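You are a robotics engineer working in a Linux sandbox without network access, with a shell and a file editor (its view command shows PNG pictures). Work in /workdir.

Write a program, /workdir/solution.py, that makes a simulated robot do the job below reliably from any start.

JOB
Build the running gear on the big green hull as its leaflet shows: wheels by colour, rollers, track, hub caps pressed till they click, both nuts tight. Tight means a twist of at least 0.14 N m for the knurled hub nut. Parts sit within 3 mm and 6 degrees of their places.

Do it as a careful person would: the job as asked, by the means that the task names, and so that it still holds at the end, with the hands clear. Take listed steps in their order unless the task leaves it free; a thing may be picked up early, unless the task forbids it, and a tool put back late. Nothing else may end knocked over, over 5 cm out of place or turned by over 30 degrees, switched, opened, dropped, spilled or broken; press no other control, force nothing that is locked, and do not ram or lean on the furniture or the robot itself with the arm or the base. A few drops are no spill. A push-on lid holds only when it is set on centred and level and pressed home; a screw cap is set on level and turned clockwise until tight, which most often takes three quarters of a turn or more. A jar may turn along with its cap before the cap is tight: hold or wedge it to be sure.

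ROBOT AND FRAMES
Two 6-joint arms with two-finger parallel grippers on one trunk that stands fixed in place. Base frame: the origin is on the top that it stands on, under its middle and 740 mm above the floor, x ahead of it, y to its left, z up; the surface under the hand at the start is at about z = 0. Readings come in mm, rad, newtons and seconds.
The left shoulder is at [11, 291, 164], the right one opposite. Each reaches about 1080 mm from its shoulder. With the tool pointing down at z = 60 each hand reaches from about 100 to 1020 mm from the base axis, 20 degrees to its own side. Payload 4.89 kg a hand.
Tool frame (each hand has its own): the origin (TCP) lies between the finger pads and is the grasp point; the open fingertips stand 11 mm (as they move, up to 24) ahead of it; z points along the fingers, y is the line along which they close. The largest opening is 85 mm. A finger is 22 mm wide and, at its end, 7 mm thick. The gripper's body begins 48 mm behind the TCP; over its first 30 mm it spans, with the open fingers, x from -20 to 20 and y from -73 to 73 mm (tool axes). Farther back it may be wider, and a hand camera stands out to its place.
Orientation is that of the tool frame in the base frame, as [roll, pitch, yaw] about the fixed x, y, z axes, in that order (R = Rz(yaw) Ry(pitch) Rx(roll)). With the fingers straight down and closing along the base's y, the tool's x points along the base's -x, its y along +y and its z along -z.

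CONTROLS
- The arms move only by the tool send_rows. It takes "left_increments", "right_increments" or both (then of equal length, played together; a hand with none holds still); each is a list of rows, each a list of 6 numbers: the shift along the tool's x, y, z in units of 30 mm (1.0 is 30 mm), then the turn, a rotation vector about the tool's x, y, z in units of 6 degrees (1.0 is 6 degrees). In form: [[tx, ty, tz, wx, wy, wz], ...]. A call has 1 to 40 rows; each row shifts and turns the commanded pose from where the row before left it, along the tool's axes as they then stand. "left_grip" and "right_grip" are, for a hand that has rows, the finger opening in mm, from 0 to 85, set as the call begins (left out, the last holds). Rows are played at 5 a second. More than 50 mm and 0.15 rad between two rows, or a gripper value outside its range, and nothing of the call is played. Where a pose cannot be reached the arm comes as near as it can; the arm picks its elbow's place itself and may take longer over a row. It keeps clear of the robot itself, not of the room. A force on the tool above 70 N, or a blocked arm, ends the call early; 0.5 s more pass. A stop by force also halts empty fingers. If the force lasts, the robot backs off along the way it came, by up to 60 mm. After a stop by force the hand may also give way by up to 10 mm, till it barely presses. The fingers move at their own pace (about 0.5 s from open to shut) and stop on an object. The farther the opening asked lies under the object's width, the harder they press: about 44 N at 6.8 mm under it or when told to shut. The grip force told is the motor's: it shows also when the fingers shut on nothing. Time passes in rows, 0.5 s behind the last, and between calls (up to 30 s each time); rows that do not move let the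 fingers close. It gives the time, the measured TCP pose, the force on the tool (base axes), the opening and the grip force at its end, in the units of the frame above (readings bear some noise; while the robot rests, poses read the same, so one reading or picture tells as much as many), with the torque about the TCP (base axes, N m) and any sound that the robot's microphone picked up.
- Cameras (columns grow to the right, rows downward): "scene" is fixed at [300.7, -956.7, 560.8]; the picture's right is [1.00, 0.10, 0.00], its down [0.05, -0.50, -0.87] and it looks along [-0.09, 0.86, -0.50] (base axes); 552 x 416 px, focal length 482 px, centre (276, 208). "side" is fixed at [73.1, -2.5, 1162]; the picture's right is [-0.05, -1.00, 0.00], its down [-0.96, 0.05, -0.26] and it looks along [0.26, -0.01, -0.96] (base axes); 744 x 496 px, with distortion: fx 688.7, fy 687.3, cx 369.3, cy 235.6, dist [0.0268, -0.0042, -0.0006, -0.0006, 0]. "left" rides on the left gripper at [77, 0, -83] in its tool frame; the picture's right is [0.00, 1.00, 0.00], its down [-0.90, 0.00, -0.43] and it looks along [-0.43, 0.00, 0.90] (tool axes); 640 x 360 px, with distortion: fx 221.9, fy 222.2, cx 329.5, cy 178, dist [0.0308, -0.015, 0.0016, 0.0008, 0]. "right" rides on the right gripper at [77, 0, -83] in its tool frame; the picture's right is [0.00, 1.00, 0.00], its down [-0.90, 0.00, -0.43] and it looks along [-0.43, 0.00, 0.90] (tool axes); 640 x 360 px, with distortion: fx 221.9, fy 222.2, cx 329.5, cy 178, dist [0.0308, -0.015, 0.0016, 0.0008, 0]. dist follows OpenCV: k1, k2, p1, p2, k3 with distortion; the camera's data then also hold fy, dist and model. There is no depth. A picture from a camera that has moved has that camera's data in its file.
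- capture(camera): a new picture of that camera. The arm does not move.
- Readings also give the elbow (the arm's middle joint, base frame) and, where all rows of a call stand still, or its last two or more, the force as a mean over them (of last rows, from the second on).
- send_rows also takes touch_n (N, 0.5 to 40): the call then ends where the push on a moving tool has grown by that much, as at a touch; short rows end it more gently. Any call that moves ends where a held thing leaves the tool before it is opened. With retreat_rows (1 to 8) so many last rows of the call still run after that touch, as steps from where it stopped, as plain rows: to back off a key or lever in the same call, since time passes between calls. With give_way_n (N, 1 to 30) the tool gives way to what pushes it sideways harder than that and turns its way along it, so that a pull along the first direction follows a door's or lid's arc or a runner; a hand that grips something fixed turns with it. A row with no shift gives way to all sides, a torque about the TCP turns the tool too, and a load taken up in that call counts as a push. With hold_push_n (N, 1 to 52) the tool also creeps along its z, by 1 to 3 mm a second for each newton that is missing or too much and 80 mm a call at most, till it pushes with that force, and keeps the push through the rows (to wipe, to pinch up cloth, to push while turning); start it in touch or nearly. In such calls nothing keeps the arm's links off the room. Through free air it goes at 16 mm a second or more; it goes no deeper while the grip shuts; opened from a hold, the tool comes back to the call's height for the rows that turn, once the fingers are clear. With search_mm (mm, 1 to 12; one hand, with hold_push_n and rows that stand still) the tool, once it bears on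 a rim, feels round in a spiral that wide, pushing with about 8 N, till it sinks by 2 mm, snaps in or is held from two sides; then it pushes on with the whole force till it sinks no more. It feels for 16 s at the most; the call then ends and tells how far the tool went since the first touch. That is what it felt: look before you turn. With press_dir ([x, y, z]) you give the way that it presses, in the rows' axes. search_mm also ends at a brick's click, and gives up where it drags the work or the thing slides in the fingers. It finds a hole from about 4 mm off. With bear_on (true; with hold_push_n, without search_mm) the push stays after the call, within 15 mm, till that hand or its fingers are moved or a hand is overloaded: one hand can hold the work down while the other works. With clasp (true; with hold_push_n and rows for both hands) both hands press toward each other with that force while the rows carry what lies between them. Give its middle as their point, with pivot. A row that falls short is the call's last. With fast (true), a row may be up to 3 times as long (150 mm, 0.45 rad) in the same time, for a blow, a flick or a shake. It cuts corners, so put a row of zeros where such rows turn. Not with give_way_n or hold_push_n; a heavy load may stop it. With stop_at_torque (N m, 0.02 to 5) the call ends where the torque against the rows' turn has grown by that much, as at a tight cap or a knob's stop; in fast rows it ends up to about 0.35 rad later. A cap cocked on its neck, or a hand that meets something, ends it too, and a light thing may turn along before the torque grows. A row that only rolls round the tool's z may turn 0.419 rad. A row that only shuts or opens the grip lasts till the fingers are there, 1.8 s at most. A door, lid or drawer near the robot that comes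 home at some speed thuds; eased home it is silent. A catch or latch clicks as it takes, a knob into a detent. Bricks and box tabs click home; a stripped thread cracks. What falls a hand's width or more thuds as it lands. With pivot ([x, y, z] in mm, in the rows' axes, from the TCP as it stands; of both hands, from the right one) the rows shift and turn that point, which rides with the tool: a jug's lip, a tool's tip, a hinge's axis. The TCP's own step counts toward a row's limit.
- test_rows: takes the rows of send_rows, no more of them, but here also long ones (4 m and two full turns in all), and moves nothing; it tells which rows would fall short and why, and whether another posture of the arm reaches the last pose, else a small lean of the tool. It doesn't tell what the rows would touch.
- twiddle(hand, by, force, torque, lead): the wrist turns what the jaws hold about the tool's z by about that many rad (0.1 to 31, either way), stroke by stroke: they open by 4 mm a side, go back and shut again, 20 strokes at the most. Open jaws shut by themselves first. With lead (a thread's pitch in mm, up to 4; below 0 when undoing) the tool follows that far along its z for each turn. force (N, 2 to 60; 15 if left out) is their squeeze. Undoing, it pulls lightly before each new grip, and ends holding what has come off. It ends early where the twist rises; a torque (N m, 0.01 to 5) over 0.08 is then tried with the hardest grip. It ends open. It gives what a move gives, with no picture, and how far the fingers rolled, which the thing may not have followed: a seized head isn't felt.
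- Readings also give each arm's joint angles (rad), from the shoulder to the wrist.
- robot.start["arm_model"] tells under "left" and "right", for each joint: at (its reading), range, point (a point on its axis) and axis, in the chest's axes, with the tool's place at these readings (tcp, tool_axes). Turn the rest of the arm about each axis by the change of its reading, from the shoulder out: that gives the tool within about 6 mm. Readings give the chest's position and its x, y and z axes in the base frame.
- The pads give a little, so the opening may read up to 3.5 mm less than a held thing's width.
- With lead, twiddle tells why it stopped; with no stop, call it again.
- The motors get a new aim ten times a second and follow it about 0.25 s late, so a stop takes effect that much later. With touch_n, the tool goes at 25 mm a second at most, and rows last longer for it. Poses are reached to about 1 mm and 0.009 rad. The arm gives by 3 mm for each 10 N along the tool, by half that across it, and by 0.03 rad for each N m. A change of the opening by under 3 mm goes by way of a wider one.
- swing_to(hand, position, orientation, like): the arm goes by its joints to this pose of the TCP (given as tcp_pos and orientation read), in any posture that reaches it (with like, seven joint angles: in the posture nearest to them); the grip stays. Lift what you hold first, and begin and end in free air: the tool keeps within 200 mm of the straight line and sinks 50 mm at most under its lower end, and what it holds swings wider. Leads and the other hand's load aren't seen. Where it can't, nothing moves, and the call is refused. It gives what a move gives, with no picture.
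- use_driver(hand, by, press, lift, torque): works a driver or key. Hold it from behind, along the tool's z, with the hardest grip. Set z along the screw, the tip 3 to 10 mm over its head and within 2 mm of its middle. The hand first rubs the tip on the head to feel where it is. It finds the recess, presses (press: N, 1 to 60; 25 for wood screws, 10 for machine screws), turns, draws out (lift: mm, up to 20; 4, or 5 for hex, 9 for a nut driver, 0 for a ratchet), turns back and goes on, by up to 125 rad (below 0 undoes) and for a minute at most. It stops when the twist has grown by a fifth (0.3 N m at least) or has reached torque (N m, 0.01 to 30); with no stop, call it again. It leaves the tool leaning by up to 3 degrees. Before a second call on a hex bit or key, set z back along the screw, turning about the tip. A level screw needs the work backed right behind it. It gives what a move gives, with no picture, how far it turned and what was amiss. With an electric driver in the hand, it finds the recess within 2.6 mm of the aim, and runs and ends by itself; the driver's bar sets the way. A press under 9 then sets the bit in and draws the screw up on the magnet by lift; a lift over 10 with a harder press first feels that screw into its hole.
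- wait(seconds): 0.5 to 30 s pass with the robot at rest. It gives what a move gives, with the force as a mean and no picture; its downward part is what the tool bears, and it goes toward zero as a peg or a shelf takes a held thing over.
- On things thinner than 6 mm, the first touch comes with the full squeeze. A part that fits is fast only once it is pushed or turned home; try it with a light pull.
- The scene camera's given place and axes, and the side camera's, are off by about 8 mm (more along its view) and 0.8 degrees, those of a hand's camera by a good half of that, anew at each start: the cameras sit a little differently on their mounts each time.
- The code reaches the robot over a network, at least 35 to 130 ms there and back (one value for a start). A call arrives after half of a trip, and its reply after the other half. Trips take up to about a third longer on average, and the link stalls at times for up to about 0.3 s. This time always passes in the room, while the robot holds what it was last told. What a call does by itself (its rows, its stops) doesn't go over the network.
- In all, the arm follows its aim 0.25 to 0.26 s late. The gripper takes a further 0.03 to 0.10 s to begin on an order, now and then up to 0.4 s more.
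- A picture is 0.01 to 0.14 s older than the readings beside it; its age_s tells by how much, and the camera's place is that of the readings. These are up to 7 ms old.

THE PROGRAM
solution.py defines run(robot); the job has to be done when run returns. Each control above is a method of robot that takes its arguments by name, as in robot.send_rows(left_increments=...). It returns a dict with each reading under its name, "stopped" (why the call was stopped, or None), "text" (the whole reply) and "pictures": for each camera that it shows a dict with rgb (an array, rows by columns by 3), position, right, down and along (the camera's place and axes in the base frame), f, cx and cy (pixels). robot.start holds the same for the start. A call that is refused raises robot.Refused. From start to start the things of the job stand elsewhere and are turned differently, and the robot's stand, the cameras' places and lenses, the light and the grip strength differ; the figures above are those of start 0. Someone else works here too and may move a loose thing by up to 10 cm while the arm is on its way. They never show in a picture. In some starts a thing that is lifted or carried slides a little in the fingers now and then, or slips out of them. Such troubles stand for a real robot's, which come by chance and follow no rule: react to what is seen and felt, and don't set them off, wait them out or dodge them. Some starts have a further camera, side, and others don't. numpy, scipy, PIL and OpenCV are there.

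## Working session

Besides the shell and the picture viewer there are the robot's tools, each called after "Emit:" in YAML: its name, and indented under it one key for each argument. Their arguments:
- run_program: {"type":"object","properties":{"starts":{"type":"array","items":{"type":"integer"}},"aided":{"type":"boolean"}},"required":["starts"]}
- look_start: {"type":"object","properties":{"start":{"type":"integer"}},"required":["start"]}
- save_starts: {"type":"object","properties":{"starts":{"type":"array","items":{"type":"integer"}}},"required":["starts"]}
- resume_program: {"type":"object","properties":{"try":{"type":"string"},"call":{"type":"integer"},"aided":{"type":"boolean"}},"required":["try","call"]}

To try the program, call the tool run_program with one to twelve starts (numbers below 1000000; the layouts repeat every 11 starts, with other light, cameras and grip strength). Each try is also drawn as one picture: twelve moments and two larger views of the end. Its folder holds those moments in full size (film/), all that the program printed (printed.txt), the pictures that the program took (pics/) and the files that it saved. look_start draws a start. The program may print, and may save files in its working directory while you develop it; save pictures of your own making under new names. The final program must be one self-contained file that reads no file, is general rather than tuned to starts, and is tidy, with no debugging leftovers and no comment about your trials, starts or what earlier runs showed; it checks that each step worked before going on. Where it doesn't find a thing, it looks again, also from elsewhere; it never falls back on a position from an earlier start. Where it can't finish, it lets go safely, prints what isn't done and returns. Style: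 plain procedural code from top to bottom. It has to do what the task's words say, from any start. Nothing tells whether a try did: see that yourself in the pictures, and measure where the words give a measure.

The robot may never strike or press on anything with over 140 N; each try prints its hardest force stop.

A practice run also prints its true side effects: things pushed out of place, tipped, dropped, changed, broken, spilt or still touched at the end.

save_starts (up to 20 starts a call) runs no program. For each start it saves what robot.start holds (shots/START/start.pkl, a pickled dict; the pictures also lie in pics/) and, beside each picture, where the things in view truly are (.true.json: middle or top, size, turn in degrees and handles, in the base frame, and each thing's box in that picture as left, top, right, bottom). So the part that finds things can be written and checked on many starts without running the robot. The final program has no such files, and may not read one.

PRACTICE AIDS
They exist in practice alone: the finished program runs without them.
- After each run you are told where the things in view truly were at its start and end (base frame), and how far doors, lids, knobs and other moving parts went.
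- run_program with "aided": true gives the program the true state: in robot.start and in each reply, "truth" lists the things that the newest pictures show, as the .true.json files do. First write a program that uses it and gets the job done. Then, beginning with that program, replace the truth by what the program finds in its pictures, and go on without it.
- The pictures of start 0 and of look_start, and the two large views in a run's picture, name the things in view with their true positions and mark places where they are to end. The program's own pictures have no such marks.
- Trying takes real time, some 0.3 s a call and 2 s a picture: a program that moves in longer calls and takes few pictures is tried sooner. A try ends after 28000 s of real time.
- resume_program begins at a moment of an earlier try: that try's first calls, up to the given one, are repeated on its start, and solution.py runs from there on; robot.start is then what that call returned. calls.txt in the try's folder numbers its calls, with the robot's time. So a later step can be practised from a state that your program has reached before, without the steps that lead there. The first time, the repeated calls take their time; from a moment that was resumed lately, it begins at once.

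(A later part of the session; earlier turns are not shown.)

```bash
cd /workdir; ls runs | tail -8; for d in runs/022_start*; do echo == $d; cat $d/probe.txt 2>/dev/null | cut -c1-200 | head -30; done
```

```text
021_start65
021_start66
021_start67
021_start68
022_start10
022_start4
022_start5
022_start8
== runs/022_start10
dark wheel upset at [282.8 185.    0. ] t 107.0 n 73
   fitted dark wheel 209.9 139 {'wheel': 'dark wheel'}
roller upset at [ 262.4 -254.9    0. ] t 246.6 n 154
   fitted roller 882.5 448 {'wheel': 'dark wheel', 'roller': 'roller'}
cap upset at [ 262.4 -254.9    0. ] t 920.1 n 468
   fitted cap 1054.9 527 {'wheel': 'dark wheel', 'roller': 'roller', 'cap': 'cap'}
   fitted idler 1085.9 549 {'wheel': 'dark wheel', 'roller': 'roller', 'cap': 'cap'}
nut upset at [ 282.4 -255.     0. ] t 1121.8 n 564
   fitted nut 1522.0 615 {'wheel': 'dark wheel', 'roller': 'roller', 'cap': 'cap'}
== runs/022_start4
dark wheel upset at [202.8 -15.    0. ] t 104.9 n 72
   fitted dark wheel 221.9 143 {'wheel': 'dark wheel'}
roller upset at [202.8 -35.    0. ] t 257.9 n 159
   fitted roller 414.6 242 {'wheel': 'dark wheel', 'roller': 'roller'}
cap upset at [ 282.5 -595.1    0. ] t 447.7 n 257
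trouble the cap did not click
   fitted idler 592.5 357 {'wheel': 'dark wheel', 'roller': 'roller'}
   fitted nut 774.7 390 {'wheel': 'dark wheel', 'roller': 'roller'}
== runs/022_start5
dark wheel upset at [ 283.  -134.9    0. ] t 119.3 n 79
   fitted dark wheel 224.6 145 {'wheel': 'dark wheel'}
roller upset at [ 282.9 -254.9    0. ] t 263.8 n 162
   fitted roller 462.8 271 {'wheel': 'dark wheel', 'roller': 'roller'}
cap upset at [ 282.9 -254.9    0. ] t 505.1 n 293
   fitted cap 682.6 387 {'wheel': 'dark wheel', 'roller': 'roller', 'cap': 'cap'}
   fitted idler 767.7 429 {'wheel': 'dark wheel', 'roller': 'roller', 'cap': 'cap'}
nut upset at [ 282.9 -254.9    0. ] t 819.8 n 455
   fitted nut 1172.0 554 {'wheel': 'dark wheel', 'roller': 'roller', 'cap': 'cap', 'nut': 'nut'}
== runs/022_start8
dark wheel upset at [ 162.8 -695.     0. ] t 102.0 n 75
   fitted dark wheel 196.9 133 {'wheel': 'dark wheel'}
roller upset at [ 242.8 -735.     0. ] t 226.9 n 146
   fitted roller 410.7 237 {'wheel': 'dark wheel', 'roller': 'roller'}
cap upset at [ 142.8 -775.     0. ] t 438.4 n 248
   fitted cap 652.7 367 {'wheel': 'dark wheel', 'roller': 'roller', 'cap': 'cap'}
   fitted idler 683.7 389 {'wheel': 'dark wheel', 'roller': 'roller', 'cap': 'cap'}
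nut upset at [ 142.7 -875.     0. ] t 715.5 n 401
   fitted nut 1046.4 512 {'wheel': 'dark wheel', 'roller': 'roller', 'cap': 'cap', 'nut': 'nut'}
```

```bash
cd /workdir; cat dev/e8.py; wc -l dev/p*.py
```

```text
def run(robot):
    global plan_grasp
    job = dict(robot=Spy(robot), now=robot.start, hand='right', heard='', mounts={}, hull=None, bench=None, fitted=[], loose=[], fallen={}, held=None, exit=None, blocked=[])
    JOB.update(n=0, t0=0, real={}); out = open('probe.txt', 'w')
    def P(*a): out.write(' '.join(map(str, a)) + '\n'); out.flush()
    _plan = plan_grasp; FOCUS = [None]
    def plan_grasp(job, things):
        if FOCUS[0] is None: return _plan(job, things)
        g = _plan(job, sorted(things, key=lambda t: np.linalg.norm(t['at'][:2] - FOCUS[0][:2]))[:1]); return g
    _put = put_down
    def put2(job):
        _put(job); FOCUS[0] = job['loose'][-1]['at']
    globals()['put_down'] = put2
    try:
        survey(job)
        for k in (0, 8, 12, 6, 18):
            step = STEPS[k]; kind = step[0]; FOCUS[0] = None; JOB['bad'] = 0
            try:
                gs = [best_grasp(job, th, 'right', [52], 14) for th in job['loose'] if th['kind'] == kind]
                grasp = max(gs, key=lambda g: g['merit']); th = grasp['thing']
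                if k != 6 and grasp['room'] > 4 and travel(job, grasp['pose'] + grasp['length'] * grasp['direction'], grasp['gap']):
                    go_onto(job, grasp); pose = pose_now(job); set_grip(job, 0); forget(job, th)
                    if abs(gap_now(job) - WIDTH[SHAPE_OF[kind]]) > 3: P('missed', kind); set_grip(job, 50); back_out(job)
                    else:
                        job['held'] = dict(kind=kind, tilt=180, pose=pose_in_hand(th, pose)); back_out(job)
                        job['held'] = tipped(job['held']); put_down(job); job['loose'][-1]['tilt'] = 0
                        P(kind, 'upset at', FOCUS[0], 't', job['now']['time'], 'n', JOB['n'])
                do_step(job, step)
                if kind == 'cap': click_cap(job, step)
                if kind == 'nut': tighten_nut(job, step)
                job['fitted'].append(step); P('   fitted', kind, job['now']['time'], JOB['n'], job['fallen'])
            except Trouble as e:
                P('trouble', e); recover(job)
    except Exception:
        P(traceback.format_exc())
    out.close(); pickle.dump(LOG, open('log.pkl', 'wb')); pickle.dump(JOB.get('calls'), open('calls.pkl', 'wb')); open('log.txt', 'w').write('\n'.join(TEXT) + '\n')
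   90 dev/p1_head.py
  272 dev/p2_geo.py
  517 dev/p3_vis.py
  168 dev/p4_move.py
  738 dev/p5_job.py
 1785 total
```

```bash
cd /workdir; cat dev/p1_head.py; cat dev/p5_job.py | sed -n 1,400p
```

```text
"""Builds the running gear on the big green hull in the order of its leaflet.

Lengths are in mm and angles in degrees.  A pose is [x, y, z, yaw, pitch, roll] of the TCP in the base frame, with
all angles zero when the fingers point down.  The hull's frame lies on the table under the middle of its row of road
axles, with y toward the idler.
"""
import cv2
import numpy as np
from scipy.optimize import least_squares
from scipy.spatial.transform import Rotation

# The kit.  Each shape is a stack of cylinders: (radius, bottom, top).
SHAPES = {'wheel': [(20.3, 0, 1.2), (17.2, 1.2, 17.5)], 'roller': [(8, 0, 19)], 'cap': [(8, 0, 10.5)],
          'nut': [(12, 0, 10)]}
# The rims that a camera sees of each shape: (radius, height, side); side 1 is the far half, -1 the near one, 0 both.
RIMS = {'wheel': [(20.3, .4, 0), (15.9, 18.5, 1), (3.3, 20, 0)], 'roller': [(8, 0, -1), (7.3, 19, 1), (5.5, 20, 0)],
        'cap': [(8, 0, -1), (8, 9.8, 1), (7.8, 9.8, -1)], 'nut': [(11.9, 0, -1), (11.8, 9.8, 1), (3.6, 10, 0)],
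        'axle': [(9.2, 148.5, -1), (9.1, 152, 1), (2.2, 179.7, 0)], 'hub': [(17, 170, -1), (7.8, 171, -1)],
        'pin': [(5, 148.5, -1), (5, 152, 1), (2.2, 165, 0)]}
SHAPE_OF = {'wheel': 'wheel', 'dark wheel': 'wheel', 'green wheel': 'wheel', 'tan wheel': 'wheel', 'idler': 'wheel',
            'drive wheel': 'wheel', 'roller': 'roller', 'cap': 'cap', 'nut': 'nut', 'track': 'track'}
WIDTH = {'wheel': 34.4, 'roller': 16, 'cap': 16, 'nut': 24, 'track': 66}
LYING_TILT = {'wheel': 102, 'roller': 90, 'cap': 90, 'nut': 90}
FINGERTIP_HEIGHT = {'wheel': 6, 'roller': 6, 'cap': 2.5, 'nut': 2.5, 'track': 5}
ROAD_AXLES = [(0, 51.2 * k) for k in (2.5, 1.5, .5, -.5, -1.5, -2.5)]
END_AXLES = [(22, 173.5), (22, -173.5)]
ROLLER_PINS = [(31, 102), (31, 0), (31, -102)]
TRACK_MIDDLE = (11, 0)
TRACK_INSIDE, TRACK_OUTSIDE, TRACK_HEIGHT = 18.7, 20.5, 16.7
HULL_OUTLINE = np.array([[48.9, 185.8], [24, 187], [0, 177], [-5, 158], [-5, -150], [3, -172], [23, -187],
                         [48.9, -189.7]])
HULL_TOP, COLLAR_TOP, WHEEL_TOP, AXLE_TOP, PIN_TOP = 147, 152, 172, 180, 165

# The leaflet's steps: (part, place on the hull, height of the part's foot when it is home).
STEPS = ([(kind, axle, COLLAR_TOP) for kind, axle in zip(['dark wheel', 'green wheel', 'tan wheel'] * 2, ROAD_AXLES)]
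         + [('idler', END_AXLES[0], COLLAR_TOP), ('drive wheel', END_AXLES[1], COLLAR_TOP)]
         + [('roller', pin, COLLAR_TOP) for pin in ROLLER_PINS]
         + [('track', TRACK_MIDDLE, COLLAR_TOP + 1.5)]
         + [('cap', axle, WHEEL_TOP + .3) for axle in ROAD_AXLES]
         + [('nut', axle, WHEEL_TOP + .3) for axle in END_AXLES])

# Solid blocks round the hull, in its frame: x, y and z ranges, and the backward lean (x per z).
HULL_BLOCKS = np.array([[-8, 49, -190, 187, 0, 150, 0], [-38, 80, -212, 212, 0, 7, 0], [-33, 49, -204, 204, 0, 30, 0],
                        [49, 62, -140, 140, 0, 65, 0]], float)
BENCH_BLOCKS = np.array([
    [151, 362, -224, 224, 96, 108, 0], [155, 362, 199, 211, 0, 100, 0], [155, 362, -211, -199, 0, 100, 0],
    [84.5, 362, -210, 210, 112, 392, .58], [148, 362, 467, 900, 0, 310, .58], [-43, 110, 488, 900, 0, 8, 0],
    [-35, 102, 500, 880, 0, 75, 0], [-145, -90, 410, 900, 0, 45, 0], [-95, 362, -1400, -558, 0, 163, 0],
    [362, 900, -1400, 1400, 0, 2000, 0], [-900, 900, 1035, 1400, 0, 2000, 0]], float)
TABLE = np.array([[-430, -415], [358, 1035]], float)

# The robot.
ARM_FOOT = {'right': np.array([60., -420]), 'left': np.array([60., 420])}
OTHER = {'right': 'left', 'left': 'right'}
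MIRROR = {'right': 1, 'left': -1}
CAMERA_POST = np.array([[-90, 70, -45, 45, 0, 110, 0], [-250, 30, -25, 25, 0, 1200, 0]], float)
DOWN = np.diag([-1., 1, -1])
CAMERA_PLACE = np.array([77., 0, -83])
CAMERA_AXES = Rotation.from_matrix([[0, -.9028, -.43], [1, 0, 0], [0, -.43, .9028]]).as_matrix()
STILL = [[0.] * 6]

# Where the camera looks from, counted from the hull.
CALIBRATION_POSES = [(30, 60, 270, -75, 0, 0), (40, 0, 280, -35, -10, 0), (40, 0, 270, 0, 0, 25),
                     (70, 0, 330, 0, -25, 0), (40, 0, 270, 0, 0, -25), (40, 0, 280, 35, -10, 0),
                     (30, -60, 270, 75, 0, 0), (60, -135, 220, 0, 10, 0), (60, 0, 220, 0, 10, 0),
                     (60, 135, 220, 0, 10, 0)]
TABLE_POSES = [(30, 250, 330, 0, -20, 0), (30, 320, 300, 0, 10, 0), (-100, 300, 300, 0, 10, 0), (-60, 0, 300, 0, 20, 0),
               (60, -300, 300, 0, 10, 0), (100, -280, 300, 0, -10, 0)]
MORE_TABLE_POSES = [(110, -120, 260, 90, 0, 0), (110, 120, 260, -90, 0, 0), (-150, -150, 220, 60, 20, 0),
                    (-150, 150, 220, 0, 20, 0), (100, 350, 220, 60, -10, 0), (150, -320, 220, 0, -10, 0)]

# Ways to grip, the easiest first: hand, pitches, opening beyond the part's width, room that is enough.
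GRASP_STYLES = [('right', [0], 18, 8), ('right', range(-20, 31, 10), 14, 7), ('left', [0], 18, 8),
                ('right', range(-30, 51, 10), 11, 6)]
# The grip for a fallen part: leaning so far that the hand can tip it by a quarter turn and still set it down.
TIPPING_STYLE = ('right', [52], 14, 4)

HOVER = 60  # distance from a grip at which the part is checked once more
FRONT_LANE = -90  # x in the hull's frame along which parts are carried
RELEASE = 8  # how much wider the fingers open to let go
SLIDE = 10  # how far a part may shift in the fingers
NUT_YAW = 130  # the hand's yaw before it turns a nut on
NUT_STARTED = 177.5  # height of a nut's foot once it has taken the thread
NUT_TORQUES = (.19, .19, .19, .18, .17, .16, .16)  # N m asked for in each round of tightening; .14 is tight


class Trouble(Exception):
    """A step did not go as it should."""


# ---------------------------------------------------------------- looking round

def tour(job, centre, offsets):
    """Views from those of the poses round a centre that the hand can get to."""
    views = []
    for offset in offsets:
        if travel(job, np.r_[centre[:2], 0, 0, 0, 0] + offset, None if job['held'] else 85):
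            views.append(look(job))
    return views


def find_hull(job):
    """Finds the hull from high above, and again from straight over it."""
    for y in (-320, -560, -80):
        for view in tour(job, (440, y), [(0, 0, 420, 0, 10, 0)]):
            guess, match = spot_hull(view)
            for view in tour(job, guess, [(85, 0, 400, 0, 10, 0)] * int(match > .3)):
                hull, match = spot_hull(view)
                hull, share = fit_hull(dict(job, hull=hull), [view], (6, 4, 2))
                if match > .4 and share > .4:
                    job['hull'], job['bench'] = hull, hull if job['bench'] is None else job['bench']
                    return
    raise Trouble('the green hull was not found')


def calibration_tour(job, centre, more=()):
    """Measures how the working hand's camera sits, and returns the views taken for it."""
    views = []
    for height in (0, 40):
        views += tour(job, centre, np.array(CALIBRATION_POSES + list(more)) + [0, 0, height, 0, 0, 0])
        mount = calibrate(views)
        if mount is not None:
            job['mounts'][job['hand']] = mount
            return [mounted(view, mount) for view in views]
    raise Trouble('the %s camera could not be calibrated' % job['hand'])


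def survey(job):
    """Finds the hull, calibrates the right camera and maps the loose parts."""
    park(job, 'left')
    job['hand'] = 'right'
    find_hull(job)
    park(job, 'left')
    job['hand'] = 'right'
    views = calibration_tour(job, job['hull'], TABLE_POSES)
    views.sort(key=lambda view: np.linalg.norm(view['pose'][:3] - np.r_[job['hull'][:2], 0]))
    job['hull'] = place_hull(job, views[:4])[0]
    job['hull'] = job['bench'] = fit_hull(job, views[:8], (2, 1.5))[0]
    for view in views:
        note_parts(job, view)


def take_hand(job, hand):
    """Makes this the working hand, with the other one out of its way."""
    if hand != job['hand']:
        park(job, OTHER[hand])
        job['hand'] = hand
    if hand not in job['mounts']:
        calibration_tour(job, job['hull'] + [-20, 270, 0])


def worth(thing):
    """How much a sighting counts: a good match, seen from near by."""
    return thing['match'] - thing['range'] / 1500


def forget(job, thing):
    job['loose'] = [other for other in job['loose'] if other is not thing]


def suspect_fall(job, kind):
    """Notes that a part of this kind may have fallen over.  Returns whether this is news for its shape."""
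    news = SHAPE_OF[kind] not in job['fallen']
    job['fallen'][SHAPE_OF[kind]] = kind
    return news


def is_gone(plan, thing):
    """Whether the plan shows bare table where the thing should be."""
    posts = np.array(posts_of(thing))
    if thing['kind'] == 'track':
        points = np.c_[posts[:, :2], posts[:, 4] / 2]
    else:
        points = circle_edge(thing['at'] + [0, 0, posts[-1, 4] / 2], 4, np.arange(12.))[:, :3]
    odd, free = (sample(plan[key], plan_cells(plan, points)[None])[0] for key in ('odd', 'free'))
    return (free > .9).sum() >= min(len(points), 30) and odd[free > .9].mean() < .2


def note_parts(job, view):
    """Brings the map of the loose parts up to date with a view, and returns the round parts that it shows."""
    plan = table_plan(job, view)
    if plan is None:
        return []
    job['loose'] = [thing for thing in job['loose'] if not is_gone(plan, thing)]
    parts = see_parts(job, plan)
    for part in parts:
        known = [thing for thing in job['loose'] if thing['kind'] != 'track' and overlap(thing, part)]
        for thing in known:
            if SHAPE_OF[thing['kind']] == SHAPE_OF[part['kind']]:
                part['names'] = thing['names'] = part['names'] + thing['names'][:4]
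                part['kind'] = thing['kind'] = max(part['names'], key=part['names'].count)
        if all(worth(part) > worth(thing) for thing in known):
            for thing in known:
                forget(job, thing)
            job['loose'].append(part)
    kinds = [thing['kind'] for thing in job['loose'] + [job['held']] if thing] + [step[0] for step in job['fitted']]
    if 'track' not in kinds and view['place'][2] > 180:
        track = see_track(plan)
        if track:
            job['loose'].append(measure(job, track, [view])[0])
    return parts


def search_table(job, kind):
    """Looks over the table from one place after another until a part of this kind shows."""
    take_hand(job, 'right')
    for offset in TABLE_POSES + MORE_TABLE_POSES:
        for view in tour(job, job['bench'], [offset]):
            note_parts(job, view)
        if any(thing['kind'] == kind for thing in job['loose']):
            return
    raise Trouble('no %s was found' % kind)


# ---------------------------------------------------------------- picking up

def grasp_poses(thing, gap, choices):
    """The poses that grip a thing or, with no gap between the fingers, hold their lowest edge just over its top.

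    A choice is yaw, pitch, roll, the offset along the fingers' width, and three numbers that bend the way out away
    from the fingers' line.
    """
    shape, (yaw, pitch, _, offset) = SHAPE_OF[thing['kind']], choices.T[:4]
    poses = np.c_[np.zeros((len(choices), 3)), choices[:, :3]]
    axes, ahead = tool_axes(poses), np.c_[np.cos(np.radians(yaw)), np.sin(np.radians(yaw)), 0 * yaw]
    if gap:
        tips = thing['at'] + ahead * (offset - 7 * np.clip(pitch / 20, -1, 1))[:, None]
        tips[:, 2] += FINGERTIP_HEIGHT[shape] + 11 * abs(axes[:, 2, 0])
    else:
        tips = thing['at'] + ahead * offset[:, None] + [0, 0, posts_of(thing)[-1][4] + 6]
        tips += np.einsum('kij,kj->ki', axes[:, :, :2], np.clip(10 * axes[:, 2, :2], -1, 1) * [11, 7])
    poses[:, :3] = tips - fingertip(width_of(thing) if gap else 0) * axes[:, :, 2]
    return poses


def rate_grasps(job, thing, hand, gap, choices, count):
    """The most promising of these choices as grasps, best first: much room on the way in and little tilt."""
    poses, lengths = grasp_poses(thing, gap, choices), np.r_[0:60:6, 60:250:12]
    cost = abs(choices) @ [.005, .03, .05, .05, .2, .2, .2] + .02 * np.maximum(-choices[:, 1], 0)
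    for blocked in job['blocked']:
        cost += 12 * np.exp(-(((poses - blocked) / [40, 40, 40, 25, 20, 15]) ** 2).sum(1))
    best = np.argsort(cost - np.minimum(clearance(job, hand, poses, gap, thing), 12))[:count]
    directions = np.c_[unit(choices[best, 4:] - tool_axes(poses[best])[:, :, 2]), np.zeros((len(best), 3))]
    lines = poses[best, None] + lengths[:, None] * directions[:, None]
    rooms, grasps = clearance(job, hand, lines.reshape(-1, 6), gap, thing).reshape(len(best), -1), []
    for k, direction, room in zip(best, directions, rooms):
        free = np.minimum(room, 20) - 99 * (lengths < HOVER)
        least = room[:free.argmax() + 1].min() - (20 - free.max()) / 2
        grasps.append(dict(thing=thing, hand=hand, gap=gap, choice=choices[k], pose=poses[k], direction=direction,
                           length=lengths[free.argmax()], room=least, merit=min(least, 12) - cost[k]))
    return sorted(grasps, key=lambda grasp: -grasp['merit'])


def best_grasp(job, thing, hand, pitches, spare):
    """The best grasp in one style."""
    gap, yaws, offset = min(85, width_of(thing) + spare), np.arange(-180, 250, 10) * MIRROR[hand], 0
    if thing['kind'] == 'track':
        choices = all_of(thing['yaw'] + 90 + 180 * np.arange(-3, 3), range(-30, 31, 10), [0], range(-90, 91, 15),
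                         [0], [0], [0])
        return rate_grasps(job, thing, hand, 85, choices, 12)[0]
    if is_lying(thing):
        yaws, offset = thing['yaw'] + 360 * np.arange(-1, 2), -6 * (SHAPE_OF[thing['kind']] == 'wheel')
    choices = all_of(yaws, pitches, [0], [offset], [0], [0], [0, 1] if any(pitches) else [0])
    return rate_grasps(job, thing, hand, gap, choices, 30)[0]


def improve(job, press):
    """A press varied by chance, in ever smaller steps, toward more room."""
    chance, thing = np.random.default_rng(len(job['blocked'])), press['thing']
    limits = [360, 80, 30, WIDTH[SHAPE_OF[thing['kind']]] / 4, 2, 2, 2]
    for scale in (1, 1, .7, .7, .5, .3):
        if press['room'] < 7:
            choices = np.clip(press['choice'] + scale * chance.normal(0, [8, 6, 6, 2, .15, .15, .15], (60, 7)),
                              np.negative(limits), limits)
            varied = rate_grasps(job, thing, press['hand'], 0, choices, 16)[0]
            press = max(press, varied, key=lambda press: press['merit'])
    return press


def openness(job, thing, places):
    """The room that an upright grasp would have if the round part stood at each of these places."""
    gap = WIDTH[SHAPE_OF[thing['kind']]] + 18
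    poses = grasp_poses(dict(thing, at=np.zeros(3)), gap, all_of(range(-150, 181, 30), [0], [0], [0]))
    poses = poses + np.c_[places, 0 * places][:, None]
    room = [clearance(job, 'right', raised(poses.reshape(-1, 6), height), gap) for height in (0, 40)]
    return np.minimum(np.min(room, axis=0).reshape(len(places), -1).max(1), 10)


def add_pull(job, press):
    """The press with the pull that brings its part farthest into the open, and the room that this gains."""
    thing, hand, angles = press['thing'], press['hand'], np.radians(np.arange(0, 360, 15))
    job = dict(job, loose=[other for other in job['loose'] if other is not thing])
    pulls = np.c_[np.cos(angles), np.sin(angles), np.zeros((len(angles), 4))][:, None] * np.arange(0, 131, 10)[:, None]
    places, poses = thing['at'] + pulls[..., :3] + [0, 0, 4], (raised(press['pose'], -5) + pulls).reshape(-1, 6)
    posts = np.reshape([post for other in job['loose'] for post in posts_of(other)], (-1, 5))
    apart = np.minimum(furniture_distance(job, places), post_distance(posts, places)) - posts_of(thing)[0][2]
    room = clearance(job, hand, poses, 0).reshape(apart.shape)
    free = (apart > min(apart[0, 0], 5) - 1) & (room > max(min(room[0, 0], 5) - .5, 1))
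    free = np.minimum.accumulate(free & (to_frame(job['bench'], places)[..., 1] > TABLE[0, 1] + 30), axis=1).ravel()
    for out in (10, 25, 40, HOVER):
        free[free] = clearance(job, hand, poses[free] + out * press['direction'], 0) > min(press['room'], 5) - 1
    pulls = np.vstack([np.zeros(6), pulls.reshape(-1, 6)[free]])
    gains = openness(job, thing, thing['at'] + pulls[:, :3]) - np.linalg.norm(pulls, axis=1) / 50
    return dict(press, pull=pulls[gains.argmax()], gain=gains.max() - gains[0])


def plan_pull(job, thing):
    """The best way to press the shut fingertips on a round part and pull it toward the open table, or None."""
    presses = []
    for hand in ('right', 'left'):
        choices = all_of(np.arange(-180, 250, 10) * MIRROR[hand], range(-60, 81, 10), [-30, -15, 0, 15, 30],
                         [0], [0], [0], [0, 1])
        unlike = []
        for press in rate_grasps(job, thing, hand, 0, choices, 150):
            if len(unlike) < 4 and press['room'] > -15 and all(abs(press['choice'] - c).max() > 30 for c in unlike):
                unlike.append(press['choice'])
                press = add_pull(job, improve(job, press))
                if press['room'] > 1 and press['gain'] > 2:
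                    presses.append(press)
                    if press['room'] > 6 and press['gain'] > 10:
                        return press
    return max(presses, key=lambda press: press['merit'] + min(press['gain'], 20) / 5, default=None)


def plan_grasp(job, things):
    """The easiest grasp of any of these things; where all are too tight, a pull that frees one of them."""
    upright, grasps = [thing for thing in things if not thing['tilt']], []
    things = upright or things
    for hand, pitches, spare, enough in GRASP_STYLES if upright else [TIPPING_STYLE] + GRASP_STYLES:
        for thing in things:
            grasps.append(best_grasp(job, thing, hand, pitches, spare))
            if grasps[-1]['room'] >= enough:
                return grasps[-1]
    grasp = max(grasps, key=lambda grasp: grasp['merit'])
    for thing in things:
        press = plan_pull(job, thing) if thing['kind'] != 'track' else None
        if press and press['room'] > grasp['room']:
            return press
    if grasp['room'] < 0:
        raise Trouble('there is no room to grip the %s' % things[0]['kind'])
    return grasp


def inspect_track(job, track):
    """The track measured from straight above with the whole of it in the picture, or None if it is not there."""
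    for pitch, height in ((25, 130), (25, 200), (10, 260)):
        for yaw in sorted(track['yaw'] + 180 * np.arange(-2, 3), key=lambda yaw: abs(yaw - 30))[:2]:
            pose = np.array([0, 0, height, yaw, pitch, 0.])
            pose[:2] = track['at'][:2] - (tool_axes(pose) @ CAMERA_PLACE)[:2]
            if travel(job, pose, 85):
                view = look(job)
                forget(job, track)
                note_parts(job, view)
                for found in [thing for thing in job['loose'] if thing['kind'] == 'track']:
                    return found if np.linalg.norm(found['at'] - track['at']) < 30 else None
                return None
    return track


def confirm(job, thing):
    """The thing as the camera shows it from just above, or None if it is not there as it was thought to be."""
    view, kind = look(job), thing['kind']
    if kind == 'track':
        seen, share = measure(job, thing, [view], (2, 1.5))
        return thing if share > .5 and abs(seen['at'] - thing['at']).max() < 2.5 else None
    parts = [part for part in note_parts(job, view) if overlap(part, thing) and part['match'] > .7]
    guesses = parts[:1] if parts and not is_lying(thing) else parts[:1] + [thing]
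    seen, share = max((measure(job, guess, [view]) for guess in guesses), key=lambda fit: fit[1])
    if share < .55 and suspect_fall(job, kind):
        return confirm(job, thing)
    job['loose'] = [other for other in job['loose'] if other['kind'] == 'track' or not overlap(other, thing)]
    if not parts and share < .6:
        return None
    if SHAPE_OF[kind] != 'wheel' and seen['kind'] in job['fallen'] and not is_lying(seen):
        seen['tilt'] = 180 * shows_underside(seen, view)
    job['loose'].append(seen)
    turned = seen['tilt'] != thing['tilt'] or is_lying(seen) and abs(wrap(seen['yaw'] - thing['yaw'])) > 10
    return seen if seen['kind'] == kind and np.linalg.norm(seen['at'] - thing['at']) < 6 and not turned else None


def back_out(job):
    """Leaves a narrow place along the line that was noted for it."""
    if job['exit'] is not None:
        glide(job, job['exit'], 15)
    job['exit'] = None


def go_in(job, grasp, distance):
    """Goes along a grasp's line to this distance from the grip, ready to stop at a touch."""
    goal = grasp['pose'] + distance * grasp['direction']
    if glide(job, goal, 10, touch_n=6) and abs(pose_now(job) - goal).max() > 2.5:
        job['blocked'].append(grasp['pose'])
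        raise Trouble('the hand met something on its way to the %s' % grasp['thing']['kind'])


def go_onto(job, grasp):
    """Goes the last stretch of a grasp's line."""
    job['exit'] = grasp['pose'] + grasp['length'] * grasp['direction']
    settle(job, grasp['pose'] + HOVER * grasp['direction'], 1.2)
    go_in(job, grasp, 0)
    settle(job, grasp['pose'], .8)


def pull_out(job, press, pull):
    """Presses the shut fingertips lightly on a part and pulls it over the table.  A roller may topple by it."""
    go_onto(job, press)
    if lower(job, 9, 3, 2):
        push(job, 3, rows_along(np.linspace(pose_now(job), pose_now(job) + pull, 2 + int(np.linalg.norm(pull) / 5))))
        went = (pose_now(job) - press['pose']) * [1, 1, 0, 0, 0, 0]
        dev(job, 'pulled', pull=pull[:2], went=(pose_now(job) - press['pose'])[:3])
        glide(job, press['pose'] + went, 5)
        job['exit'] = press['pose'] + went + HOVER * press['direction']
        press['thing']['at'] = press['thing']['at'] + went[:3]
    back_out(job)
    if press['thing']['kind'] == 'roller':
        suspect_fall(job, 'roller')
    note_parts(job, look(job))


def reach_for(job, kind):
    """Brings a hand over a part of this kind and returns the grasp, with the part as seen from there."""
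    for _ in range(8):
        if not any(thing['kind'] == kind for thing in job['loose']):
            search_table(job, kind)
        things = sorted((thing for thing in job['loose'] if thing['kind'] == kind), key=lambda thing: -worth(thing))
        if kind == 'track':
            take_hand(job, 'right')
            things = [inspect_track(job, things[0])]
            if not things[0]:
                continue
        grasp = plan_grasp(job, things)
        dev(job, 'plan', grasp=grasp)
        take_hand(job, grasp['hand'])
        outside = grasp['pose'] + grasp['length'] * grasp['direction']
        if not (travel(job, outside, grasp['gap']) and in_reach(job, np.linspace(pose_now(job), grasp['pose'], 8))):
            job['blocked'].append(grasp['pose'])
            continue
        job['exit'] = outside
        if grasp['length'] > HOVER:
            go_in(job, grasp, HOVER)
        seen = confirm(job, grasp['thing'])
        if seen:
            checked = rate_grasps(job, seen, grasp['hand'], grasp['gap'], grasp['choice'][None], 1)[0]
            if checked['room'] > min(grasp['room'] - 1.5, 5):
                if grasp['gap']:
                    return checked
                pull_out(job, checked, grasp['pull'])
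        back_out(job)
    raise Trouble('the hand did not get to a %s' % kind)


def pick_up(job, kind):
    """Finds a part of this kind, grips it and lifts it clear."""
    grasp = reach_for(job, kind)
    thing = grasp['thing']
    go_onto(job, grasp)
    pose = pose_now(job)
    set_grip(job, 0)
    forget(job, thing)
    if not WIDTH[SHAPE_OF[kind]] - 3 < gap_now(job) < width_of(thing) + 3:
        set_grip(job, grasp['gap'])
        raise Trouble('the fingers did not close on the %s' % kind)
    job['held'] = dict(kind=kind, tilt=thing['tilt'], pose=pose_in_hand(thing, pose))
    dev(job, 'shut', grasp=grasp)
    if kind == 'track':
        shifts = all_of([0, -25, 25], [0, -25, 25], [8], [0], [0], [0])
        lifts = pose + shifts[:, None] + all_of([0], [0], [0, 30, 60], [0], [0], [0])
        room = clearance(job, job['hand'], lifts.reshape(-1, 6), gap_now(job), held=job['held'])
        aside, _, job['exit'] = lifts[np.minimum(room.reshape(len(shifts), -1).min(1), 12).argmax()]
        glide(job, aside, 10)
    back_out(job)
    if thing['tilt'] and grasp['choice'][1] in TIPPING_STYLE[1]:
        job['held'] = tipped(job['held'])


def pose_in_hand(thing, pose):
    """The tool's pose in the frame of a thing that it has just gripped; the fingers centre and square the thing."""
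    yaw = 90 * np.sign(wrap(pose[3] - thing['yaw'])) if thing['kind'] == 'track' else 0
    place = to_frame(np.r_[thing['at'][:2], pose[3]], pose[:3]) * [1, 0, 1] - [0, 0, thing['at'][2]]
    return np.r_[to_base(np.array([0, 0, yaw]), place), yaw, pose[4], 0]


def tipped(held):
    """The held part counted as tipped one step, from upside down to lying or from lying to upright."""
    tilt = LYING_TILT[SHAPE_OF[held['kind']]] if held['tilt'] == 180 else 0
    before, after = ([0, 0, middle_height(make_thing(held['kind'], [0, 0, 0], 0, t))] for t in (held['tilt'], tilt))
    place = turn('y', tilt - held['tilt']) @ (held['pose'][:3] - before) + after
    return dict(held, tilt=tilt, pose=np.r_[place, 0, held['pose'][4] + tilt - held['tilt'], 0])
```

```bash
cd /workdir; cat dev/p5_job.py | sed -n 400,740p
```

```text
# ---------------------------------------------------------------- putting down and fitting

def pose_for(held, at, yaw):
    """The tool's pose that stands the held thing upright at this place, turned by this yaw."""
    return np.r_[to_base(np.r_[at[:2], yaw], held['pose'][:3]) + [0, 0, at[2]], held['pose'][3:] + [yaw, 0, 0]]


def plan_turn(job, target, enough):
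    """The yaw of the held thing at which the hand has most room to set it at the target, or None."""
    held, hand = job['held'], job['hand']
    yaws = np.arange(40, 141, 10.) if is_lying(held) else np.arange(-240, 241, 10.)
    if held['kind'] == 'track':
        yaws = target['yaw'] + 360 * np.arange(-1, 2)
    poses, gap = np.array([pose_for(held, target['at'], yaw) for yaw in yaws]), gap_now(job) + RELEASE
    room = np.min([clearance(job, hand, raised(poses, height), min(gap, 85)) for height in (0, 20, 45)], axis=0)
    merit = np.minimum(room, 10) - abs(poses[:, 3] - pose_now(job)[3]) / 90 - abs(poses[:, 3] - 20) / 60
    if held['kind'] == 'nut' and target['at'][2] > 0:
        merit -= abs(poses[:, 3] - NUT_YAW * MIRROR[hand]) / 5 + 99 * (room < enough)
    return yaws[merit.argmax()] if room[merit.argmax()] > enough else None


def free_spots(job):
    """Places for the held thing on the open table, where the right hand can grip it easily; the nearest first."""
    held, yaw = job['held'], 0
    if held['kind'] == 'track':
        yaw = job['bench'][2] + 180 * round((pose_now(job)[3] - held['pose'][3]) / 180)
    else:
        held = dict(held, pose=np.array([0, 0, 30, 0, 0, 0.]))
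    places = to_base(job['bench'], all_of(np.arange(-260, -80, 20), np.arange(-380, 400, 20), [0]))
    poses = np.array([pose_for(held, at, yaw) for at in places])
    room = clearance(job, 'right', poses, 85, held=held)
    merit = np.minimum(room, 22) - np.linalg.norm(poses[:, :2] - pose_now(job)[:2], axis=1) / 50
    return [dict(make_thing(held['kind'], places[k], yaw, held['tilt']), names=[held['kind']], match=.8, range=200)
            for k in np.argsort(-merit)[:60] if room[k] > 8]


def foot_height(job):
    return pose_now(job)[2] - job['held']['pose'][2]


def lower(job, depth, touch, stride=5):
    """Goes straight down until the push has grown by touch newtons.  Returns whether it did."""
    return bool(glide(job, raised(pose_now(job), -depth), stride, touch_n=touch))


def let_go(job):
    """Opens the fingers a little and draws the hand straight up."""
    job['held'], job['exit'] = None, raised(pose_now(job), 45)
    set_grip(job, gap_now(job) + RELEASE)
    back_out(job)


def put_down(job):
    """Sets the held thing on the open table; one that is not yet upright, where there is room to tip it."""
    held, spots = job['held'], free_spots(job)
    for enough, spot in [(enough, spot) for enough in (6, 0) for spot in spots]:
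        yaw = plan_turn(job, spot, enough)
        if yaw is None:
            continue
        spot = dict(spot, yaw=yaw)
        if enough and spot['tilt'] and best_grasp(job, spot, *TIPPING_STYLE[:3])['room'] < enough:
            continue
        if travel(job, raised(pose_for(held, spot['at'], yaw), 40)):
            job['exit'] = pose_now(job)
            if not lower(job, 50, 3, 2):
                raise Trouble('the %s did not meet the table' % held['kind'])
            dev(job, 'put', foot=foot_height(job), at=spot['at'])
            let_go(job)
            job['loose'].append(spot)
            return
    raise Trouble('there is no room to put the %s down' % held['kind'])


def check_over_hull(job):
    """Measures the hull and the thing in the fingers in one picture.  Returns whether the hull was there."""
    view, held = look(job), job['held']
    hull, share = place_hull(job, [view])
    view = mounted(dict(view, arms=view['arms'][:-1]), view['mount'])
    pose, met = fit_held(held, view, [1, .3, .3, .001, .3, .001], (3, 1.5, 1.5))
    dev(job, 'over', dhull=hull - job['hull'], share=share, dheld=pose - held['pose'], met=met)
    if met < .4 and held['kind'] != 'track' and suspect_fall(job, held['kind']):
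        raise Trouble('the %s does not sit right in the fingers' % held['kind'])
    if met > .5 and held['kind'] != 'track' and abs(pose - held['pose']).max() < 1.5:
        held['pose'] = pose
    if share > .38:
        job['hull'] = hull
    return share > .38


def push(job, force, rows, **options):
    """Presses straight down with a steady force; a force below zero pulls up."""
    way = -np.sign(force) * tool_axes(pose_now(job))[2]
    return play(job, rows, hold_push_n=abs(force), press_dir=way.tolist(), **options)


def slide_on(job, home, tip):
    """Slides a wheel or a roller down its pin, feeling for the hole if it stands on the tip."""
    lower(job, foot_height(job) - home + 3, 9)
    dev(job, 'touch', foot=foot_height(job))
    if foot_height(job) > home + 2:
        push(job, 9, STILL * 8)
        dev(job, 'push', foot=foot_height(job))
    if foot_height(job) > tip - 3:
        push(job, 8, STILL * 2, search_mm=4)
        dev(job, 'search', foot=foot_height(job))
    return foot_height(job) < home + SLIDE


def lay_track(job, home):
    """Lowers the track round the wheels onto their flanges."""
    lower(job, foot_height(job) - home + 3, 4, 3)
    dev(job, 'touch', foot=foot_height(job))
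    if foot_height(job) > home + 3:
        push(job, 6, STILL * 8)
        dev(job, 'push', foot=foot_height(job))
    return foot_height(job) < home + SLIDE


def has_clicked(job):
    """Whether the cap was heard to snap on, and not to spring off since."""
    return job['heard'].rfind('snap') > job['heard'].rfind('pop')


def press_cap(job, home):
    """Presses the cap on its axle, feeling for the hole if it stands on the tip."""
    job['heard'] = ''
    lower(job, foot_height(job) - home + 3, 4, 2)
    dev(job, 'touch', foot=foot_height(job))
    push(job, 8, STILL * 5)
    on_axle = foot_height(job) < home + 3.5
    push(job, 18, STILL * 5)
    dev(job, 'push', foot=foot_height(job))
    if not on_axle and not has_clicked(job):
        push(job, 8, STILL * 5, search_mm=4)
        push(job, 18, STILL * 5)
        dev(job, 'search', foot=foot_height(job))
    return on_axle or has_clicked(job)


def click_cap(job, step):
    """Presses with shut fingertips on a cap that has not clicked, or that sprang off again as it was let go."""
    over = np.r_[at_home(job, step)['at'][:2], step[2] + 25 + fingertip(0), pose_now(job)[3], 0, 0]
    for force in (18, 28, 40):
        if not has_clicked(job) and travel(job, over, 0):
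            job['exit'] = over
            lower(job, 20, 4, 3)
            push(job, force, STILL * 5)
            dev(job, 'thumb', z=pose_now(job)[2] - fingertip(0))
            back_out(job)
    if not has_clicked(job):
        raise Trouble('the cap did not click')


def start_nut(job, home):
    """Turns the nut onto the thread and tries it with a light pull."""
    lower(job, foot_height(job) - home, 4, 3)
    dev(job, 'touch', foot=foot_height(job))
    axis = (-job['held']['pose'][:3] @ tool_axes(job['held']['pose'])).tolist()
    push(job, 4, [[0, 0, 0, 0, 0, 2.5]] * 14, pivot=axis)
    dev(job, 'turned', foot=foot_height(job))
    height = foot_height(job)
    push(job, -3, STILL * 16)
    dev(job, 'pull', foot=foot_height(job))
    return foot_height(job) < height + 4


def tighten_nut(job, step):
    """Takes a new hold of the started nut and turns it on until the wrist feels that it is tight."""
    height = NUT_STARTED + FINGERTIP_HEIGHT['nut'] + fingertip(WIDTH['nut'])
    grip = np.r_[at_home(job, step)['at'][:2], height, (NUT_YAW - 90) * MIRROR[job['hand']], 0, 0]
    job['exit'] = raised(grip, 45)
    glide(job, raised(grip, 20))
    settle(job, raised(grip, 20), .6)
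    if glide(job, grip, 5, touch_n=6):
        raise Trouble('the fingers did not get round the nut')
    settle(job, grip, .6)
    for torque in NUT_TORQUES:
        reply = act(job, 'twiddle', hand=job['hand'], by=30, force=15, torque=torque, lead=1)
        dev(job, 'twiddle', z=pose_now(job)[2] - height, text=str(reply['stopped']))
        job['exit'], sunk = raised(pose_now(job), 45), height - pose_now(job)[2]
        if 'rose to the torque asked for' in reply['text'] and sunk > 2:
            return back_out(job)
        if sunk > 6:
            glide(job, raised(pose_now(job), sunk - 5))
    raise Trouble('the nut did not get tight')


def along_front(job, goal):
    """Corners that lead to a goal over the hull from its front, so that a part is not carried along over the work."""
    start = pose_now(job)
    (x, first), last = to_frame(job['hull'], start[:2]), to_frame(job['hull'], goal[:2])[1]
    if abs(first) < 220 and x < 60:
        return []
    first = np.clip(first, -270, 270)
    ys = np.linspace(first, last, 2 + int(abs(last - first) / 190))
    turns = np.linspace(start[3:], goal[3:], len(ys) + 1)[1:]
    return list(np.c_[to_base(job['hull'], all_of([FRONT_LANE], ys, [goal[2]])), turns])


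def go_over(job, step, hover):
    """Carries the held part over its place, measures the hull from there and returns the part's yaw."""
    for _ in range(2):
        yaw = plan_turn(job, at_home(job, step), .5)
        goal = None if yaw is None else raised(pose_for(job['held'], at_home(job, step)['at'], yaw), hover)
        if goal is None or not travel(job, goal, via=along_front(job, goal)):
            raise Trouble('there is no way to the place of the %s' % step[0])
        if check_over_hull(job):
            return yaw + wrap(job['hull'][2] - yaw) * (step[0] == 'track')
        find_hull(job)
    raise Trouble('the hull could not be measured')


def fit_part(job, step):
    """Sets the held part on its place and lets go of it there."""
    kind, _, home = step
    held, tip = job['held'], PIN_TOP if kind == 'roller' else AXLE_TOP
    hover = AXLE_TOP - home + (38 if kind in ('track', 'nut') else 20)
    for _ in range(3):
        yaw, target = go_over(job, step, hover), at_home(job, step)
        seat = pose_for(held, target['at'], yaw)
        job['exit'] = raised(seat, hover)
        start = raised(seat, hover - 10 if kind == 'track' else tip + SLIDE - home)
        glide(job, start, 10)
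        settle(job, start, .5)
        dev(job, 'set', miss=pose_now(job) - start)
        if kind == 'nut':
            done = start_nut(job, home)
        elif kind == 'cap':
            done = press_cap(job, home)
        elif kind == 'track':
            done = lay_track(job, home)
        else:
            done = slide_on(job, home, tip)
        if done:
            dev(job, 'done', miss=pose_now(job) - seat)
            let_go(job)
            return
        job['exit'] = raised(pose_now(job), seat[2] + hover - pose_now(job)[2])
        back_out(job)
    raise Trouble('the %s did not go on' % kind)


def stays_home(job, step):
    """Whether the camera shows the part on its place, now that the hand has left it."""
    thing, pose = at_home(job, step), pose_now(job)
    for turned in (0, 50, -50):
        if not turned or travel(job, pose + [0, 0, 15, turned, 0, 0]):
            view = look(job)
            edges = thing_edges(thing, view)
            edges = edges[~behind_posts(hull_posts(job), view['place'], edges[:, :3], -.5)]
            shift, share = fit_outline([(view, edges)], lambda shift, points: points + shift, [.7] * 3, (2, 1.5))
            dev(job, 'home', shift=shift, share=share)
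            if share > .42:
                return True
    return False


def can_fit(job, step):
    """Whether the part, as it is held, can be set on its place."""
    upright = not job['held']['tilt'] and abs(job['held']['pose'][4]) < (2 if step[0] == 'nut' else 32)
    return upright and plan_turn(job, at_home(job, step), 1) is not None


def recover(job):
    """Gets the hand clear and empty after something went wrong, and looks where it has been."""
    back_out(job)
    if job['held']:
        put_down(job)
    elif job['hand'] in job['mounts']:
        set_grip(job, 45)
        note_parts(job, look(job))


def do_step(job, step):
    """Fits one part.  A part that can only be gripped awkwardly is first put down in the open."""
    troubled = False
    for _ in range(12):
        try:
            if troubled:
                recover(job)
            troubled = False
            pick_up(job, step[0])
            if not can_fit(job, step):
                put_down(job)
                continue
            fit_part(job, step)
            if step[0] in ('cap', 'nut') or stays_home(job, step):
                return
            raise Trouble('the %s did not stay on its place' % step[0])
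        except Trouble as trouble:
            print('Trying again: %s.' % trouble)
            dev(job, 'trouble')
            suspect_fall(job, step[0])
            troubled = True
    raise Trouble('the %s could not be fitted' % step[0])


def clear_away(job):
    """Puts down what the hand may still hold and takes it away from the work."""
    for _ in range(3):
        try:
            if job['held'] or job['exit'] is not None:
                recover(job)
            return park(job, job['hand'])
        except Trouble as trouble:
            print('While clearing away: %s.' % trouble)


def run(robot):
    """Surveys the table, follows the leaflet's steps in their order and takes the hands away."""
    job = dict(robot=robot,
               now=robot.start,  # the latest readings
               heard='',  # the sounds since the last cap was set on
               hand='right',  # the working hand
               mounts={},  # the correction of each calibrated camera
               hull=None,  # the hull's frame as last measured
               bench=None,  # its frame at the survey, by which the things round it are placed
               loose=[],  # the parts seen on the table
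               fallen={},  # for each shape, the kind of part that may have fallen over
               fitted=[],  # the steps that are done
               held=None,  # the part in the fingers, with the tool's pose in its frame
               exit=None,  # the pose that leads out of a narrow place
               blocked=[])  # grips that could not be reached
    try:
        survey(job)
        for step in STEPS:
            do_step(job, step)
            if step[0] == 'cap':
                click_cap(job, step)
            if step[0] == 'nut':
                tighten_nut(job, step)
            job['fitted'].append(step)
            dev(job, 'left')
    except Trouble as trouble:
        print('Stopped: %s.' % trouble)
    clear_away(job)
    left = [step[0] for step in STEPS if step not in job['fitted']]
    print('Not fitted: %s.' % ', '.join(left) if left else 'The running gear is built.')
```

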